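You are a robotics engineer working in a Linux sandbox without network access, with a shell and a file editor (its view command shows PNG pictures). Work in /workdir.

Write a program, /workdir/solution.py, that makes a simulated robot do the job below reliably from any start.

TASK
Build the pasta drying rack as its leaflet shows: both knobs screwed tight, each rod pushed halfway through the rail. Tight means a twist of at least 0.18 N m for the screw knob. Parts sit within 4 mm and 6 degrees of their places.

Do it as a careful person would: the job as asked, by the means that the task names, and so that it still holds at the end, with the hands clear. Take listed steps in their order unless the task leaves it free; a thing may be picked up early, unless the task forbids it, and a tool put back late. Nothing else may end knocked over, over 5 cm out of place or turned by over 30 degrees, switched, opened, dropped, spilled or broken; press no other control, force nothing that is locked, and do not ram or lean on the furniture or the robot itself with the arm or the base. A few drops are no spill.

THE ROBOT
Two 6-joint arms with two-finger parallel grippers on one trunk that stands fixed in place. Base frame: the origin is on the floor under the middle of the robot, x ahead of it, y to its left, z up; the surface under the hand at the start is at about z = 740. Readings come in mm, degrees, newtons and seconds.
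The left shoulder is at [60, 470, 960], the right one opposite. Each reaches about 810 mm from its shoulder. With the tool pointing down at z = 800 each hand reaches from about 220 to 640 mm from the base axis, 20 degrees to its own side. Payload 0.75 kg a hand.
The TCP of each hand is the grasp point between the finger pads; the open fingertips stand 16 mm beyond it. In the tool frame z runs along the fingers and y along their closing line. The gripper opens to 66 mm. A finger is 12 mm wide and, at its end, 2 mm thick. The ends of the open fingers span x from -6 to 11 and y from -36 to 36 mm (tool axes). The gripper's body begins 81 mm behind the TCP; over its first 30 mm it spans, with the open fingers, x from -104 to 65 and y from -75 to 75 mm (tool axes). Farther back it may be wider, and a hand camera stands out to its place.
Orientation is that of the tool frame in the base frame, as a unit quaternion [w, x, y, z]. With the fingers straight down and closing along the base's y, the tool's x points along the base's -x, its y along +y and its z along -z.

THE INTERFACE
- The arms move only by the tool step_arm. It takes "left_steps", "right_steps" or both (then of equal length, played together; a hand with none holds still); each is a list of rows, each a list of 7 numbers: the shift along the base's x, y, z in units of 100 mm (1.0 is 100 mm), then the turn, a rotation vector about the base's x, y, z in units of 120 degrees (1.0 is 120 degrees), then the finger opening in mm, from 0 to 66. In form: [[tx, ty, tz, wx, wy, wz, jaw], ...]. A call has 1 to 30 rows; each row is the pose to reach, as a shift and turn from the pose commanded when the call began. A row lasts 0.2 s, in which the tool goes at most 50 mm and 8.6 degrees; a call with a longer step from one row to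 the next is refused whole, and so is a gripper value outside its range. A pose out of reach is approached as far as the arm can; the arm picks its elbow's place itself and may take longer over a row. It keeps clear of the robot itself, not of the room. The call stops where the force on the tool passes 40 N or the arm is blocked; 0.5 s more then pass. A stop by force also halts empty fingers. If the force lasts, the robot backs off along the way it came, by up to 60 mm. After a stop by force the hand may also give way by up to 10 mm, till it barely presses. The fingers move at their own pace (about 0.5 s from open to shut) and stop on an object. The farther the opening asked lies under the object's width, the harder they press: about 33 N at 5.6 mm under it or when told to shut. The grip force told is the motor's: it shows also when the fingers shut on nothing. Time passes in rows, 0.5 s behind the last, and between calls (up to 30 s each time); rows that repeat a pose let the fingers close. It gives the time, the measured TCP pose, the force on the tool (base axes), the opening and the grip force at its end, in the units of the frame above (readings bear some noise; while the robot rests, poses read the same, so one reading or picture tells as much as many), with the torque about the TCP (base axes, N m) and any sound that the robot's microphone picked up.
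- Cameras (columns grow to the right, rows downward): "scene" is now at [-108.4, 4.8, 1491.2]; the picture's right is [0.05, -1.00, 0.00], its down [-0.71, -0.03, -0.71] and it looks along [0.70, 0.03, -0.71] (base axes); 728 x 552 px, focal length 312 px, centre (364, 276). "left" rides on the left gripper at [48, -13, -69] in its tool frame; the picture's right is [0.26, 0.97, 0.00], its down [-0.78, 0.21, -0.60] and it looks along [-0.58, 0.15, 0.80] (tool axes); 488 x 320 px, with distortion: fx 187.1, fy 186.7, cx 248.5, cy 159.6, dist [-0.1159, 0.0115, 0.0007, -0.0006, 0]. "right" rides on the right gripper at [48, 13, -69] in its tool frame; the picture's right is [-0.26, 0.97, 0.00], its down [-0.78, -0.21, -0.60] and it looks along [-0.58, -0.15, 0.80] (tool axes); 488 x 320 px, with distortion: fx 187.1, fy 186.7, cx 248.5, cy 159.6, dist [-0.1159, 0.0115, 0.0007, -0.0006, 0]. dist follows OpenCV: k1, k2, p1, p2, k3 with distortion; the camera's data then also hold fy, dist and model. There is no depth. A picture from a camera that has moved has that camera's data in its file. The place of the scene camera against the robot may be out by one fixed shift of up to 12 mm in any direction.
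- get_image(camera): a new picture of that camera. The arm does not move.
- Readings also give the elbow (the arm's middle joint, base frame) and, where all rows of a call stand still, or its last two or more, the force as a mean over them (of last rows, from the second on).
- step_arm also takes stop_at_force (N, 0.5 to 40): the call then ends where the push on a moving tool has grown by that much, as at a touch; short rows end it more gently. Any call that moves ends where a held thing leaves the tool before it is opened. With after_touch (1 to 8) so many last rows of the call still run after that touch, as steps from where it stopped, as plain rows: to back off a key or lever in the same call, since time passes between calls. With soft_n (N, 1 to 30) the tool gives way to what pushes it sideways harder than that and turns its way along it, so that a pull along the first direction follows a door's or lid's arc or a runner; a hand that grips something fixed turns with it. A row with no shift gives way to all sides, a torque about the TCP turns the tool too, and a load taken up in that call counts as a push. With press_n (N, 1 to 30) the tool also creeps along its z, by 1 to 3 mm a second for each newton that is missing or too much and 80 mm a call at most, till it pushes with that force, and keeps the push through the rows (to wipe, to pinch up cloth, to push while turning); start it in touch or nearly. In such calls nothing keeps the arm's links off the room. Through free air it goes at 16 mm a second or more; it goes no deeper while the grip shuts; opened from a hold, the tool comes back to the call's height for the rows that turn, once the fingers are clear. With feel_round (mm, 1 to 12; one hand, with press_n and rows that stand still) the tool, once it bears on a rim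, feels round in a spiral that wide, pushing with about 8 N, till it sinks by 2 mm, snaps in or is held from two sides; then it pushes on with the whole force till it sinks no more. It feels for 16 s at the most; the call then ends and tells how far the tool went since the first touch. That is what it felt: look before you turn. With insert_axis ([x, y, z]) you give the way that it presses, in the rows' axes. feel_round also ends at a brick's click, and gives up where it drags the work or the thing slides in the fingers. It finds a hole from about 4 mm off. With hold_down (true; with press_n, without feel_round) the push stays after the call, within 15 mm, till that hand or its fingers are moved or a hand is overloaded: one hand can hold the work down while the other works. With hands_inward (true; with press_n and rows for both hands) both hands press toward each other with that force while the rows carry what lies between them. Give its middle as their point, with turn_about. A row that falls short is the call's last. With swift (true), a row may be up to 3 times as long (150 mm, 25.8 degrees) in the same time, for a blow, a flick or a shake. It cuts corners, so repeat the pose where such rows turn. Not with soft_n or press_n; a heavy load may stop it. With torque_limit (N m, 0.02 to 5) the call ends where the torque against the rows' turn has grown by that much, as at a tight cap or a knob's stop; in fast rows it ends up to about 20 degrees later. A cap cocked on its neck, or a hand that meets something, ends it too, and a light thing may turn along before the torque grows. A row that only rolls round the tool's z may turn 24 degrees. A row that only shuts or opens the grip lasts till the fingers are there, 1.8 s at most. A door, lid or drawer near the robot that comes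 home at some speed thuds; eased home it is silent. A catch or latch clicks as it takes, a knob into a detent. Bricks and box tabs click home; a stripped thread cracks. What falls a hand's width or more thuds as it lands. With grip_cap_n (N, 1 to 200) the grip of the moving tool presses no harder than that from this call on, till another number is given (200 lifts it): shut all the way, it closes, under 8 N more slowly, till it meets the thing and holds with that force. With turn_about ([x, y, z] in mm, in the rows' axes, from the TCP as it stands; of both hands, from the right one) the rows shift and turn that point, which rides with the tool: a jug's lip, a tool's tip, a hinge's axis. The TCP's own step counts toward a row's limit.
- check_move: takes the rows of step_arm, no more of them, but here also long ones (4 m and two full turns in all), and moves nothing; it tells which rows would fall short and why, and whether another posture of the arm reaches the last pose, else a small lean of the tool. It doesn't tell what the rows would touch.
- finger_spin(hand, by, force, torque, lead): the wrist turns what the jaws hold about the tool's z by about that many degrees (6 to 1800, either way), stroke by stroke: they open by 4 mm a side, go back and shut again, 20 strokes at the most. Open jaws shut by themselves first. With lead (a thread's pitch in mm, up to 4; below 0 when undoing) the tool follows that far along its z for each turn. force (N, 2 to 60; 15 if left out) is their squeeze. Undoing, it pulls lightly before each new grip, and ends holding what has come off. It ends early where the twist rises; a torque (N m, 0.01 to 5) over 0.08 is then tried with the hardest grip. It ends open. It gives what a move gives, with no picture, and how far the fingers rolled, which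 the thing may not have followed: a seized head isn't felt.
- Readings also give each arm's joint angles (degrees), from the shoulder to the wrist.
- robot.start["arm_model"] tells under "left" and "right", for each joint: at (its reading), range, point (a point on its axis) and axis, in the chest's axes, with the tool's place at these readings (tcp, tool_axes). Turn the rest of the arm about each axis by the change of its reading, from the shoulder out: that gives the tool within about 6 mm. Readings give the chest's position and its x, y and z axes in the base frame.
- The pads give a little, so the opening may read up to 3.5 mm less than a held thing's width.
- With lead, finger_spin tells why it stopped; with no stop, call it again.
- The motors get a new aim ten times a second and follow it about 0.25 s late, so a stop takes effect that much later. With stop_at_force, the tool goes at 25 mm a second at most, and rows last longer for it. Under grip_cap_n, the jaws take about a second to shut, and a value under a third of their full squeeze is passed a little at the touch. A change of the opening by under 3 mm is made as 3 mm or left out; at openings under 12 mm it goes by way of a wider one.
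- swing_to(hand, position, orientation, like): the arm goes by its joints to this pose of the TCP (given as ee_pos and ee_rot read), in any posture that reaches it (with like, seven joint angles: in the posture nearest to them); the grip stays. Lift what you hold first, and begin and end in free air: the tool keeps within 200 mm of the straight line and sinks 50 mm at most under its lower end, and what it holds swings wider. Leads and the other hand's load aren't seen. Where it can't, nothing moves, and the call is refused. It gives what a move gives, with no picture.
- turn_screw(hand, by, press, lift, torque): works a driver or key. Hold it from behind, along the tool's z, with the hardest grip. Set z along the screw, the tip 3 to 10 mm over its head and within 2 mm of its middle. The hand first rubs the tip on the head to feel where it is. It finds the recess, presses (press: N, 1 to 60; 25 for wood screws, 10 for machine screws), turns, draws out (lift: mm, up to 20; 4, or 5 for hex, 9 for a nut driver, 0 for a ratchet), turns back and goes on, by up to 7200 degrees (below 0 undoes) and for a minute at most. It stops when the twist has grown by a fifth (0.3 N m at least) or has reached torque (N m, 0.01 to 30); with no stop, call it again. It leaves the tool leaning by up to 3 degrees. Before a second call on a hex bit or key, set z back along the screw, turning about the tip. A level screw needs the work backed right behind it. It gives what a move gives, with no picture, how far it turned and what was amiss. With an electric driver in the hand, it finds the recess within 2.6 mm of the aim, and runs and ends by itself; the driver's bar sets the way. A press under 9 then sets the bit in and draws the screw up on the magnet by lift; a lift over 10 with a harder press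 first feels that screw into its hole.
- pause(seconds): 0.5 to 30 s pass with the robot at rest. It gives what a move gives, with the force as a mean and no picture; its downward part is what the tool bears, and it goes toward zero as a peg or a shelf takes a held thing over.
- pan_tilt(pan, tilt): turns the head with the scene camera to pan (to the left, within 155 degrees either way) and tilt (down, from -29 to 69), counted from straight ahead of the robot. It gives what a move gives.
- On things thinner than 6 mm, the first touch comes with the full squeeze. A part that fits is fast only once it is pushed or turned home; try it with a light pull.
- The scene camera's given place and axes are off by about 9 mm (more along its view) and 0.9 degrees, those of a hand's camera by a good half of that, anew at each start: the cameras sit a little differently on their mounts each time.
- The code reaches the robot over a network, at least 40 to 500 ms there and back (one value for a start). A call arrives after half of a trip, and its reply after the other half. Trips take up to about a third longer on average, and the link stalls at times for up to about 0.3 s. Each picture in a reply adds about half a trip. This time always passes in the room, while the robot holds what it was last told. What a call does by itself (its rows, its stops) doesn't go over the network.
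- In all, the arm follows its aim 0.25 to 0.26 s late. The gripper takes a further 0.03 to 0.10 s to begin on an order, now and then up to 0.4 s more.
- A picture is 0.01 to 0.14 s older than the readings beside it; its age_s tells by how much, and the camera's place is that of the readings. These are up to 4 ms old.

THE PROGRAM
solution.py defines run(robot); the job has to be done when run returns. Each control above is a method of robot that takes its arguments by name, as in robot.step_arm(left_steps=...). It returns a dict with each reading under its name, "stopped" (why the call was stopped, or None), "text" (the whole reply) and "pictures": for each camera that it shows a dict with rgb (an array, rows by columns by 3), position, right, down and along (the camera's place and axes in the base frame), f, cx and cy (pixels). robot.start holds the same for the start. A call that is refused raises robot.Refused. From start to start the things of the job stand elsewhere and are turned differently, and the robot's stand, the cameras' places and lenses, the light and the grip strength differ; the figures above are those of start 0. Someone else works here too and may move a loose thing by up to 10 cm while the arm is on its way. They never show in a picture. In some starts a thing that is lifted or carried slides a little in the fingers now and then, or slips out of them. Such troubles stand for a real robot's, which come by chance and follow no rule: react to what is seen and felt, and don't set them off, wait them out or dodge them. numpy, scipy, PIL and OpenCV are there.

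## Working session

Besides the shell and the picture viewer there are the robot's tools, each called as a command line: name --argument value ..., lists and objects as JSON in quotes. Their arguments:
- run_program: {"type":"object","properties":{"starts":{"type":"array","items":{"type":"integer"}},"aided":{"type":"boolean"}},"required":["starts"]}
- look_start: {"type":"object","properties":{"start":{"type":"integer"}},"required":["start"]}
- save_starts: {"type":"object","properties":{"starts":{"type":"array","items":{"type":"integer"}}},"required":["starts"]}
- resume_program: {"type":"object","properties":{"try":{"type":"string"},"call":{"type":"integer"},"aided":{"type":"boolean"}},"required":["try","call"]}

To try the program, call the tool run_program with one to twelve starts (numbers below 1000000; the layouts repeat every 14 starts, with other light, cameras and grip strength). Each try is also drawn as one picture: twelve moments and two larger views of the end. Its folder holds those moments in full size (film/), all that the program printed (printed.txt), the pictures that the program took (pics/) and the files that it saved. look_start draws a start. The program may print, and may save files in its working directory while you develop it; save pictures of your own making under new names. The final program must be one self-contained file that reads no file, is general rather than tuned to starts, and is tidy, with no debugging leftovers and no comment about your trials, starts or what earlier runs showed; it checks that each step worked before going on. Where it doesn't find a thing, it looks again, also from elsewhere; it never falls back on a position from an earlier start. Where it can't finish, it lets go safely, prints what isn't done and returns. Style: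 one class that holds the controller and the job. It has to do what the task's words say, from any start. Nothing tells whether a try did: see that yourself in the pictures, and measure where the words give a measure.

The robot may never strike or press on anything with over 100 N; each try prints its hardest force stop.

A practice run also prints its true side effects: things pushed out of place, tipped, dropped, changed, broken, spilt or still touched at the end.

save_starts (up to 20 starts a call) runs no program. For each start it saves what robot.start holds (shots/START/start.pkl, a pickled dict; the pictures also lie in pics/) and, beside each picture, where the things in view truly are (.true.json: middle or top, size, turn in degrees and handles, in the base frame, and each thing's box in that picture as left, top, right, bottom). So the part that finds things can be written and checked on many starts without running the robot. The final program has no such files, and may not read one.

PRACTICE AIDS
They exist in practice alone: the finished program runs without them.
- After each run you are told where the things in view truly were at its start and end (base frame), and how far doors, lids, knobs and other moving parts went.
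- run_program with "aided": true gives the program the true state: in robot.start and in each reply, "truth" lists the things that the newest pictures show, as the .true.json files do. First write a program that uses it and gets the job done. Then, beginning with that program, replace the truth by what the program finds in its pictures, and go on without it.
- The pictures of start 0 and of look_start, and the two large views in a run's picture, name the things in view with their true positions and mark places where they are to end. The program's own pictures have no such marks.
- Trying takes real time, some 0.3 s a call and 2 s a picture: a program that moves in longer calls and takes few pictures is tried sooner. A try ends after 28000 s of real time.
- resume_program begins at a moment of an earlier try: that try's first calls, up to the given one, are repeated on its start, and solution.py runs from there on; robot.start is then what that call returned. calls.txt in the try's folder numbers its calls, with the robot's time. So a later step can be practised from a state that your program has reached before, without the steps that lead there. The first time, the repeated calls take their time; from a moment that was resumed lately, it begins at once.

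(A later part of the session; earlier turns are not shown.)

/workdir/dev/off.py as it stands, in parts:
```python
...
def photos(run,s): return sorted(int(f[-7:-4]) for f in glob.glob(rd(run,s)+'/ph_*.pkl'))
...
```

```bash
cd /workdir && cat dev/sm.sh dev/lg.sh dev/off.py dev/v.py dev/crop.py dev/rep.py dev/resume.py dev/ed.py; dev/sm.sh 20 | cut -c1-900
```

```text
#!/bin/bash
# sm.sh run : one line per start
for d in /workdir/runs/$(printf %03d $1)_start*; do
echo "## ${d##*start}: $(grep -a 'CHECKPOINT\|SETBACK\|Error' $d/log.txt | sed 's/== CHECKPOINT //; s/ call /#/; s/ t=.*//; s/set_//; s/SETBACK/!!/; s/  */ /g; s/ #/#/; s/move_base/mb/; s/tighten knob ./ti/; s/relocate/reloc/' | tr '\n' ' ') t=$(grep -a 'CHECKPOINT end' $d/log.txt | sed 's/.*t=//')"
done
#!/bin/bash
# lg.sh run start from_call [to_call]
f=/workdir/runs/$(printf %03d $1)_start$2/log.txt
awk -v a=${3:-0} -v b=${4:-99999} '{ if (match($0,/#[0-9]+/)) n=substr($0,RSTART+1,RLENGTH-1)+0; if (n>=a && n<=b) print }' $f | grep -v '^\(rod\|post\|rail\|knob\|base\) [0-9] \[' | grep -v '^    \|^  File' | sed 's/  */ /g; s/\[ /[/g; s/ \]/]/g; s/-0\. /0 /g; s/\. / /g; s/\.\]/]/g'
# offline helpers
import pickle, json, glob, time, os
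D=os.path.dirname(os.path.abspath(__file__))
exec(''.join(open(f).read() for f in sorted(glob.glob(D+'/../src/[a-z]_*.py'))))
np.set_printoptions(suppress=True,linewidth=220,precision=2)
class Fake:
    def __init__(s,start): s.start=start
    def get_image(s,camera): return {'pictures':{camera:s.pic}}
def start_of(s): return pickle.load(open(f'{D}/../shots/{s}/start.pkl','rb'))
KIND={'slate base':'base','square post':'post','drilled rail':'rail','screw knob':'knob','drying rod':'rod'}
def truth_parts(things):
    out=[]
    for t in things:
        k=KIND.get(t['name'])
        if not k: continue
        c=t['centre']; z={'rail':752,'rod':758}.get(k,740)
        out.append((k,pose([c[0],c[1],z],[0,0,t['yaw']+(90 if k=='rod' else 0)])))
    return out
def truth_of(s): return truth_parts(json.load(open(f'{D}/../shots/{s%14}/pics/000_scene.true.json'))['things'])
def overlay(view,res,z=2,balls=False):
    im=np.clip(view.image*200,0,255).astype(np.uint8); im=cv2.resize(im,None,fx=z,fy=z,interpolation=cv2.INTER_CUBIC)
    for f in res.values():
        if not f.shown: continue
        for uv,g,b in zip(f.uv,f.good,getattr(f,'bad',~f.good)): cv2.circle(im,tuple(int(v) for v in (uv+.5)*z),1,((0,255,0) if getattr(f,'seen',1) else (0,200,255)) if g else (255,0,0) if b else (255,255,0),-1)
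    if balls:
        P=carry(inv(view.T),view.balls[:,:3])
        for p,r in zip(P,view.balls[:,3]):
            if p[2]<=r*.5: continue
            u=unit(p); a=unit(np.cross(u,[0,1,0.01])); b=np.cross(u,a); d=np.linalg.norm(p)
            if d<=r: continue
            t=np.linspace(0,2*np.pi,40)[:,None]; c=u*np.sqrt(d*d-r*r)+r*(np.cos(t)*a+np.sin(t)*b)
            ok=c[:,2]>.3*np.linalg.norm(c,axis=1)
            if ok.sum()>2: cv2.polylines(im,[((project(view.lens,c[ok])+.5)*z).astype(np.int32)],False,(0,150,255),1)
    return im
def grid(ims,cols,path):
    from PIL import Image
    h=max(i.shape[0] for i in ims);w=max(i.shape[1] for i in ims)
    W=np.zeros((h*((len(ims)+cols-1)//cols),w*cols,3),np.uint8)
    for k,i in enumerate(ims): W[k//cols*h:k//cols*h+i.shape[0],k%cols*w:k%cols*w+i.shape[1]]=i
    Image.fromarray(W).save(path)
def world(s):
    c=PastaRack(Fake(start_of(s)))
    for h in HANDS: c.mount(h,c.robot.start['pictures'][h]); c.q[h]=HOME.copy()
    cnt={}
    for k,T in truth_of(s):
        cnt[k]=cnt.get(k,0)+1; c.add(f'{k} {cnt[k]}',None,T,[.5]*6,k)
    c.place_rest()
    return c
def load_state(path):
    c=PastaRack.__new__(PastaRack); c.__dict__.update(pickle.load(open(path,'rb'))); return c
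def rd(run,s): return f'{D}/../runs/{run:03d}_start{s}'
def load_photo(run,s,n):
    """controller state just before the photo, and the view"""
    p=pickle.load(open(f'{rd(run,s)}/ph_{n:03d}.pkl','rb')); c=PastaRack.__new__(PastaRack); c.__dict__.update(pickle.loads(p['state']))
    c.robot=Fake(None); pic=dict(p['pic']); pic['rgb']=cv2.imdecode(pic['rgb'],1); c.robot.pic=pic
    if p['camera'] in HANDS:
        if p['camera'] not in c.lens: c.mount(p['camera'],pic)
        if not hasattr(c.lens[p['camera']],'mount'): c.lens[p['camera']].mount=inv(tool_pose(p['camera'],c.q[p['camera']]))@camera_pose(pic)
    v=c.photo(p['camera']); v.camera=p['camera']; v.truth=p['truth']; v.rgb=pic['rgb']; return c,v
def photos(run,s): return sorted(int(f[-7:-4]) for f in glob.glob(rd(run,s)+'/ph_*.pkl'))
def scatter(series,title,w=320,h=300):
    im=np.full((h,w,3),255,np.uint8); xs=np.concatenate([s[0] for s in series]); ys=np.concatenate([s[1] for s in series])
    (x0,x1),(y0,y1)=np.percentile(xs,[0,100])+[-1e-6,1e-6],np.percentile(ys,[0.5,99.5])+[-1e-6,1e-6]
    fx=lambda x:int(35+(x-x0)/(x1-x0)*(w-45)); fy=lambda y:int(h-20-(y-y0)/(y1-y0)*(h-45))
    for lo,hi,ax in ((x0,x1,0),(y0,y1,1)):
        st=min(s for s in (.01,.02,.05,.1,.2,.5,1,2,5,10,20,50,100,200,1e9) if (hi-lo)/s<7)
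        for t in np.arange(np.ceil(lo/st)*st,hi,st):
            if ax: cv2.line(im,(35,fy(t)),(w,fy(t)),(210,)*3); cv2.putText(im,f'{t:.3g}' if abs(t)>1e-9 else '0',(0,fy(t)+4),0,.38,(0,0,0))
            else: cv2.line(im,(fx(t),20),(fx(t),h-20),(210,)*3); cv2.putText(im,f'{t:.3g}' if abs(t)>1e-9 else '0',(fx(t)-10,h-5),0,.38,(0,0,0))
    for x,y,c in series:
        for a,b in zip(x,y): cv2.circle(im,(fx(a),fy(b)),2,c,-1)
    cv2.putText(im,title,(60,14),0,.45,(0,0,0)); return im
# v.py cols zoom run:start:n[,n..] ...   -> m.png (logged fits)
import sys
from off import *
ims=[]
for a in sys.argv[3:]:
    r,s,ns=a.split(':')
    for n in ns.split(','):
        c,v=load_photo(int(r),int(s),int(n)); f=f'{rd(int(r),int(s))}/fit_{int(n):03d}.pkl'
        res=pickle.load(open(f,'rb'))[2] if os.path.exists(f) else {}
        im=overlay(v,res,int(sys.argv[2])); cv2.putText(im,f'{s}:{n}',(5,20),0,.6,(255,0,0),2); ims.append(im)
grid(ims,int(sys.argv[1]),D+'/m.png')
# crop.py cols zoom gamma run:start:n:x0:y0:x1:y1[:o] ...  -> m.png
import sys
from off import *
ims=[]; z=int(sys.argv[2]); g=float(sys.argv[3])
for a in sys.argv[4:]:
    a=a.split(':'); r,s,n,x0,y0,x1,y1=map(int,a[:7])
    c,v=load_photo(r,s,n); f=f'{rd(r,s)}/fit_{n:03d}.pkl'
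    res=pickle.load(open(f,'rb'))[2] if len(a)>7 else {}
    v.image=np.maximum(v.image,0)**g
    im=overlay(v,res,z)[y0*z:y1*z,x0*z:x1*z].copy(); cv2.putText(im,f'{s}:{n}',(5,20),0,.6,(255,0,0),2); ims.append(im)
grid(ims,int(sys.argv[1]),D+'/m.png')
# rep.py run:start ... : offline replay of the survey's pictures
import sys
from off import *
class Rep(PastaRack):
    def __init__(s,run,st,verbose):
        s.L=[pickle.load(open(f'{rd(run,st)}/ph_{n:03d}.pkl','rb'))|{'n':n} for n in photos(run,st)]; s.k=0; s.verbose=verbose; s.log=[]
        super().__init__(Fake(pickle.loads(s.L[0]['state'])['reply']))
    def photo(s,camera):
        p=s.L[s.k]; s.k+=1; s.read(pickle.loads(p['state'])['reply']); pic=dict(p['pic']); pic['rgb']=cv2.imdecode(pic['rgb'],1); s.robot.pic=pic
        v=super().photo(p['camera']); v.n=p['n']; v.camera=p['camera']; return v
    def track(s,view,names,play):
        T0=view.T; r=super().track(view,names,play); s.log.append((view,r,{n:s.where(n) for n in r}))
        if s.verbose and names: print(f' #{view.n} {view.camera[0]}',twist(inv(T0)@view.T).round(1),' '.join(f"{n[:2]+n[-1]}:{x.matched}/{x.shown}w{100*x.wrong:.0f}s{x.surprise:.0f}{'' if x.seen else '!'}" for n,x in r.items() if x.shown and (s.verbose>1 or n[:3]!='rod')))
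        return r
    def tour(s,hand,p,w,d,stops,vis):
        out=[]
        while len(out)<stops and s.k<len(s.L) and s.L[s.k]['camera']==hand: out.append(s.look(hand))
        return out
    def go_home(s,h): pass
def errors(c,st):
    tr=truth_of(st); A=[];B=[];N=[];Y=[]
    for n in c.parts():
        k=c.nodes[n].kind; T=c.where(n); U=min((t for kk,t in tr if kk==k),key=lambda t:np.linalg.norm(t[:2,3]-T[:2,3]-(c.where('base 1')[:2,3]-tr[0][1][:2,3])))
        A.append(complex(*T[:2,3])); B.append(complex(*U[:2,3])); N.append(n)
    A=np.array(A);B=np.array(B); r=np.sum((B-B.mean())*np.conj(A-A.mean())); r/=abs(r); e=np.abs((A-A.mean())*r-(B-B.mean()))
    return f'{len(N)} parts, shift {np.round(A.mean()-B.mean(),1)} rot {np.angle(r,deg=True):.1f} err '+' '.join(f'{n[:2]}{x:.1f}' for n,x in zip(N,e))
if __name__=='__main__':
    for a in sys.argv[2:]:
        run,st=map(int,a.split(':')); c=Rep(run,st,int(sys.argv[1])); t=time.time(); c.survey(); print(a,f'{time.time()-t:.0f}s',errors(c,st))
        for h in HANDS: print('    ',h,c.errors[h].value[:6].round(1),twist(c.nodes[h+' stand'].T)[:3].round(0)-SHOULDER[h])
        pickle.dump(c.log,open(f'{D}/rep_{run}_{st}.pkl','wb'))
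def _main(d): d.work(lambda: None)
def sub(f,a,b):
    f='/workdir/src/'+[x for x in __import__('os').listdir('/workdir/src') if x.startswith(f)][0]
    s=open(f).read(); assert s.count(a)==1,(f,a,s.count(a)); open(f,'w').write(s.replace(a,b))
## 15: survey#5 mb#34 mb#48 mb#63 mb#77 post#77 post#119 reloc post 1#119 post#138 rail#175 knob#222 ti#254 knob#322 reloc knob 1#322 knob#342 ti#374 rod#432 rod#480 rod#540 rod#578 rod#636 rod#684 rod#752 reloc rod 1#752 rod#770 verify#878 end#891  t=1465.8
## 16: survey#5 mb#34 reloc knob 2#34 mb#52 mb#66 !! the base 1 is not where it was recover#70 mb#91 mb#104 mb#117 post#117 post#149 rail#180 knob#212 ti#243 knob#297 ti#328 rod#388 rod#448 rod#496 rod#554 rod#594 rod#665 rod#712 verify#751 reseat rod 4#761 verify#779 end#792  t=1055.4
## 17: survey#5 mb#33 reloc knob 1#33 mb#51 mb#64 mb#78 mb#93 post#93 post#146 rail#177 knob#230 ti#262 knob#314 reloc knob 2#314 knob#337 ti#371 rod#434 rod#489 !! the rod 2 has shifted in the fingers recover#526 !! the left arm found no free way recover#532 !! the left arm found no free way recover#536 !! the left arm found no free way recover#541 !! the left arm found no free way recover#545 !! the left arm found no free way recover#549 !! the left arm found no free way recover#553 !! the left arm found no free way recover#557 !! the left arm found no free way recover#561 !! the left arm found no free way recover#565 !! the left arm found no free way recover#569 mb#604 post#604 !! the post 2 is not where it was recover#606 post#623 !! the left arm found no free way recover#625 post#642 !! the post 1 is not where it was recover#644 post#662 !! the post 1 is not where it was recover#664
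## 19: survey#5 mb#34 mb#51 mb#65 mb#81 mb#95 post#95 !! the post 2 is not where it was recover#97 post#115 !! the post 2 is not where it was recover#117 post#135 !! the post 2 is not where it was recover#137 post#154 !! the post 2 is not where it was recover#156 post#174 !! the post 2 is not where it was recover#176 post#193 !! the post 2 is not where it was recover#195 post#212 !! the post 2 is not where it was recover#214 post#231 !! the post 2 is not where it was recover#233 post#250 !! the post 2 is not where it was recover#252 post#269 !! the post 2 is not where it was recover#271 post#288 !! the post 2 is not where it was recover#290 post#307 !! the post 2 is not where it was recover#309 post#326 !! the post 2 is not where it was recover#328 post#346 !! the post 2 is not where it was recover#348 post#365 !! the post 2 is not where it was recover#367 post#384 !! the post 2 is not w
## 22: survey#5 mb#34 reloc knob 1#34 mb#52 reloc knob 2#52 mb#72 mb#88 mb#102 mb#115 mb#128 post#128 post#212 rail#255 knob#297 ti#332 knob#388 !! the knob 2 is not where it was recover#390 knob#407 !! the knob 2 is not where it was recover#409 knob#426 ti#458 rod#515 rod#563 rod#600 rod#645 rod#682 rod#720 rod#782 verify#829 end#842  t=1067.1
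## 23: survey#5 mb#33 mb#46 !! the base 1 is not where it was recover#50 mb#71 mb#85 mb#98 post#98 reloc post 1#98 post#116 post#161 reloc post 2#161 post#180 rail#211 knob#243 ti#275 knob#330 reloc knob 2#330 !! the knob 2 is out of reach recover#330 knob#348 reloc knob 2#348 !! the knob 2 is out of reach recover#348 knob#364 reloc knob 2#364 !! the knob 2 is out of reach recover#364 knob#380 reloc knob 2#380 !! the knob 2 is out of reach recover#380 knob#396 reloc knob 2#396 !! the knob 2 is out of reach recover#396 knob#413 reloc knob 2#413 !! the knob 2 is out of reach recover#413 knob#430 reloc knob 2#430 !! the knob 2 is out of reach recover#430 knob#446 reloc knob 2#446 !! the knob 2 is out of reach recover#446 knob#463 reloc knob 2#463 !! the knob 2 is out of reach recover#463 knob#479 reloc knob 2#479 !! the knob 2 is out of reach recover#479 knob#495 reloc knob 2#495 !! the kno
## 26: survey#5 mb#34 mb#47 !! the base 1 is not where it was recover#51 mb#72 mb#85 mb#98 post#98 post#132 rail#163 knob#196 ti#228 knob#285 ti#318 rod#374 rod#438 rod#476 rod#524 rod#568 rod#615 rod#652 reloc rod 6#652 rod#670 !! the left arm found no free way recover#685 rod#710 verify#747 !! not seen on the rack: post 2 recover#757 verify#774 end#786  t=1114.5
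## 27: survey#5 mb#33 mb#46 !! the base 1 is not where it was recover#50 mb#70 mb#85 mb#99 post#99 !! the post 2 is not where it was recover#101 post#118 post#152 reloc post 2#152 post#170 rail#202 knob#235 !! the knob 2 is not where it was recover#238 !! the left arm found no free way home recover#239 knob#257 !! the knob 2 is not where it was recover#259 knob#276 !! the knob 2 is not where it was recover#278 knob#295 !! the knob 2 is not where it was recover#297 knob#314 !! the knob 2 is not where it was recover#316 knob#336 !! the knob 2 is not where it was recover#338 knob#355 !! the knob 2 is not where it was recover#357 knob#377 !! the knob 2 is not where it was recover#379 knob#399 !! the knob 2 is not where it was recover#401 knob#422 !! the knob 2 is not where it was recover#424 knob#444 !! the knob 2 is not where it was recover#446 knob#466 !! the knob 2 is not where it was rec
```

```bash
cd /workdir && ls runs/020_start19 | grep -v "^ph_\|^fit_\|^ck_" ; ls runs/020_start19/film; ls shots; du -sh runs; df -h . | tail -1
```

```text
calls.txt
film
film.png
log.txt
moves.pkl
pics
printed.txt
solution.py
00_0s.png
01_51s.png
02_90s.png
03_140s.png
04_190s.png
05_262s.png
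06_320s.png
07_388s.png
08_444s.png
09_495s.png
10_535s.png
11_584s.png
0
1
10
11
12
13
2
3
4
5
6
7
8
9
2.2G	runs
/dev/vda        252G  4.3G   77G   6% /
```

```bash
cd /workdir && dev/lg.sh 20 19 0 34 | cut -c1-330; cd dev; python3 v.py 3 1 20:19:$(python3 -c "
from off import *
print(','.join(str(n) for n in photos(20,19) if n<24))")
```

```text
== CHECKPOINT survey call 5 t=7.2
 #6 look scene dcam [0 0 0 0 0 -0] 
 search base 1/1 in 1.4s [558.5 -55.1 740 -15.9]
 #7 look left dcam [0 0 0 0 0 -0] 
 #8 drive left t=12.0 (4.8) at [534.2 261.8 1089.7] err [2.1 0.2 -1.1] dq [-0.1 0.5 -0.6 0.1 0.1 0.1] F [-12.4, 1.3, -5.7] w 65.9 
 #9 look left dcam [7.1 2.1 -5.1 -2 -0.6 3.1] base1:189/220(2.6mm,0.5d)
 #10 drive left t=14.8 (2.8) at [345.5 19.6 1100.6] err [0.1 -1.2 -2.8] dq [-0.1 0.3 -0.1 0.3 0 -0.1] F [7.0, -11.7, 4.6] w 65.9 
 #11 look left dcam [-0.7 -1.9 0.9 -0.5 0.1 0.7] base1:156/175(2.7mm,0.1d)
 #12 drive left t=18.2 (3.4) at [355.4 425.2 1175.6] err [1.2 -0.4 -2.2] dq [0 0.1 0.3 0.1 -0.3 -0.4] F [4.7, -2.2, 5.1] w 65.9 
 #13 look right dcam [0 0 0 0 0 -0] 
 #14 drive right t=22.5 (4.3) at [402.6 -283 1053.2] err [0.2 -0.2 0.2] dq [-0.1 0 -0.1 0 0.1 -0.3] F [0.7, -1.1, 4.3] w 65.9 
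 #15 look right dcam [-8.7 -4.6 2.8 -2.5 5.5 -8.2] base1:182/213(9.4mm,0.9d)
 #16 drive right t=25.1 (2.6) at [309.6 -14.4 1066] err [-0.8 0.7 -0.3] dq [0.1 0 0.1 0.1 -0.2 0.3] F [-2.7, -11.4, -3.9] w 65.9 
 #17 look right dcam [-2.9 -2.2 -4.2 0.1 0.9 -0.3] base1:202/223(1.8mm,0.1d)
 #18 drive right t=29.2 (4.1) at [364.1 -422.2 1177.9] err [0.9 -1.1 -2.5] dq [-0.4 0.3 0.1 0.2 0.1 -0.5] F [6.9, 1.0, 5.5] w 65.9 
 #19 look scene dcam [-0.3 0.2 -2.6 0 0 -0] base1:150/175
 search rail 1/1 in 4.1s [579.8 -327.1 752 6.3]
 search post 2/2 in 5.0s [721.2 -242.6 740 85.5] [443.4 199.1 740 33.6]
 search rod 7/7 in 7.1s [506.9 173.7 758 18.6] [515.2 144.2 758 18.3] [476.2 258.5 758 -161.8] [523.5 116 758 18.4] [485 230.3 758 -161.5] [465.5 289.4 758 -162.2] [495 207.3 758 -158.1]
 search knob 2/2 in 6.9s [478.8 -209.2 740 15.6] [582 -232.8 740 -95.5]
 #20 drive left t=43.9 (14.7) at [391.3 5.1 917.1] err [-0.3 1.3 -0.7] dq [0 -0.2 0.5 -0.2 -0.2 0.1] F [-4.9, 8.1, 0.0] w 65.9 
 #21 look left dcam [0.4 -2.3 -1.1 0.1 0.2 0.1] base1:186/218(4.3mm,0.2d) post1:75/106(4.6mm,2.5d) post2:5/43w32!(1.8mm,0.4d) rod1:60/70(1.5mm,0.2d) rod2:67/79(2.4mm,0.2d) rod3:23/23 rod4:75/89(2.6mm,0.2d) rod5:38/43(1.5mm,0.3d) rod7:56/62(2.8mm,2.2d)
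 #22 drive left t=47.5 (3.6) at [455.1 54.1 949.6] err [-0.5 0.6 -0.9] dq [0.1 0 0.2 -0.6 -0.1 0.7] F [6.3, -8.5, -0.7] w 65.9 
 #23 look left dcam [2.2 -0.9 1.2 0.2 -0.3 -0.3] base1:141/171 rail1:84/124(3.3mm,0.1d) post1:60/93(3.3mm,1.1d) knob1:56/64(2.7mm,0.1d) knob2:55/65(2.9mm,0.8d)
 #24 drive left t=51.3 (3.8) at [491.3 8.3 978.6] err [0.6 0.5 1.2] dq [-0.2 -0.1 -0.1 0.7 0.1 -0.6] F [-8.0, 6.9, -1.4] w 65.9 
 #25 look left dcam [0.9 -1.3 0.3 0.1 -0.1 0] base1:131/167(1.1mm,0.1d) rail1:89/115 post1:52/65(0.9mm,5.8d) rod2:11/12(1.4mm,0.1d) rod4:23/24(1.0mm,0.1d) knob1:52/63(1.3mm,0.2d) knob2:52/62
 #27 drive left t=59.7 (8.4) at [361.2 417.4 1174.5] err [1.3 -1.5 -0.4] dq [0.3 0.1 0.1 0 -0.4 0.4] F [6.7, -1.0, 5.3] w 65.9 
 #28 drive right t=62.7 (3.0) at [547.8 -176.1 979.2] err [-1.2 -2.1 -0] dq [-0.1 -0.6 1.1 -0.1 -0.3 -0.5] F [-15.8, -6.5, -3.9] w 65.9 
 #29 look right dcam [6.7 -3.1 0.7 0.5 -0.4 -0.3] base1:178/208(1.9mm,0.1d) rail1:67/67(3.0mm,0.2d) post1:82/82(2.0mm,2.1d) rod1:16/26(2.8mm,0.1d) rod2:21/30(2.0mm,0.2d) rod3:11/16(5.0mm,0.6d) rod4:24/32(2.1mm,0.1d) rod5:9/20!(2.9mm,0.1d) rod7:15/24(3.3mm,0.1d) knob1:17/17(1.9mm,3.2d) knob2:47/50(1.9mm,1.4d)
 #30 drive right t=64.8 (2.1) at [530 -199.7 879.1] err [-2.2 -0.7 -4.1] dq [0.1 0.1 0.5 -0.3 -0.3 0.2] F [10.4, 4.5, -2.0] w 65.9 
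 #31 look right dcam [-1.5 -0.2 0 0 0.1 0.1] base1:134/178 rail1:24/24 post1:48/48 rod2:11/15(1.1mm,0.3d) rod4:25/38 knob2:46/60
 #32 drive right t=67.5 (2.7) at [442.7 -105.5 992.6] err [0.3 1.4 -0.5] dq [0 0.2 -0.2 0.1 0 0.1] F [0.6, -0.4, -5.3] w 65.9 
 #33 look right dcam [0 -1.1 -0.6 -0.1 0 0.1] base1:155/174 post1:55/92 rod1:24/39 rod2:30/44 rod3:9/31! rod4:28/46 rod5:15/34 rod6:9/28! rod7:20/37
 #34 drive right t=70.8 (3.3) at [364.1 -422.9 1177.9] err [-2.1 -1.2 -2.1] dq [-0.3 -0.4 0.7 0.2 -0.1 -0.2] F [6.5, 1.8, 4.2] w 65.9 
== CHECKPOINT move_base call 34 t=70.8
```

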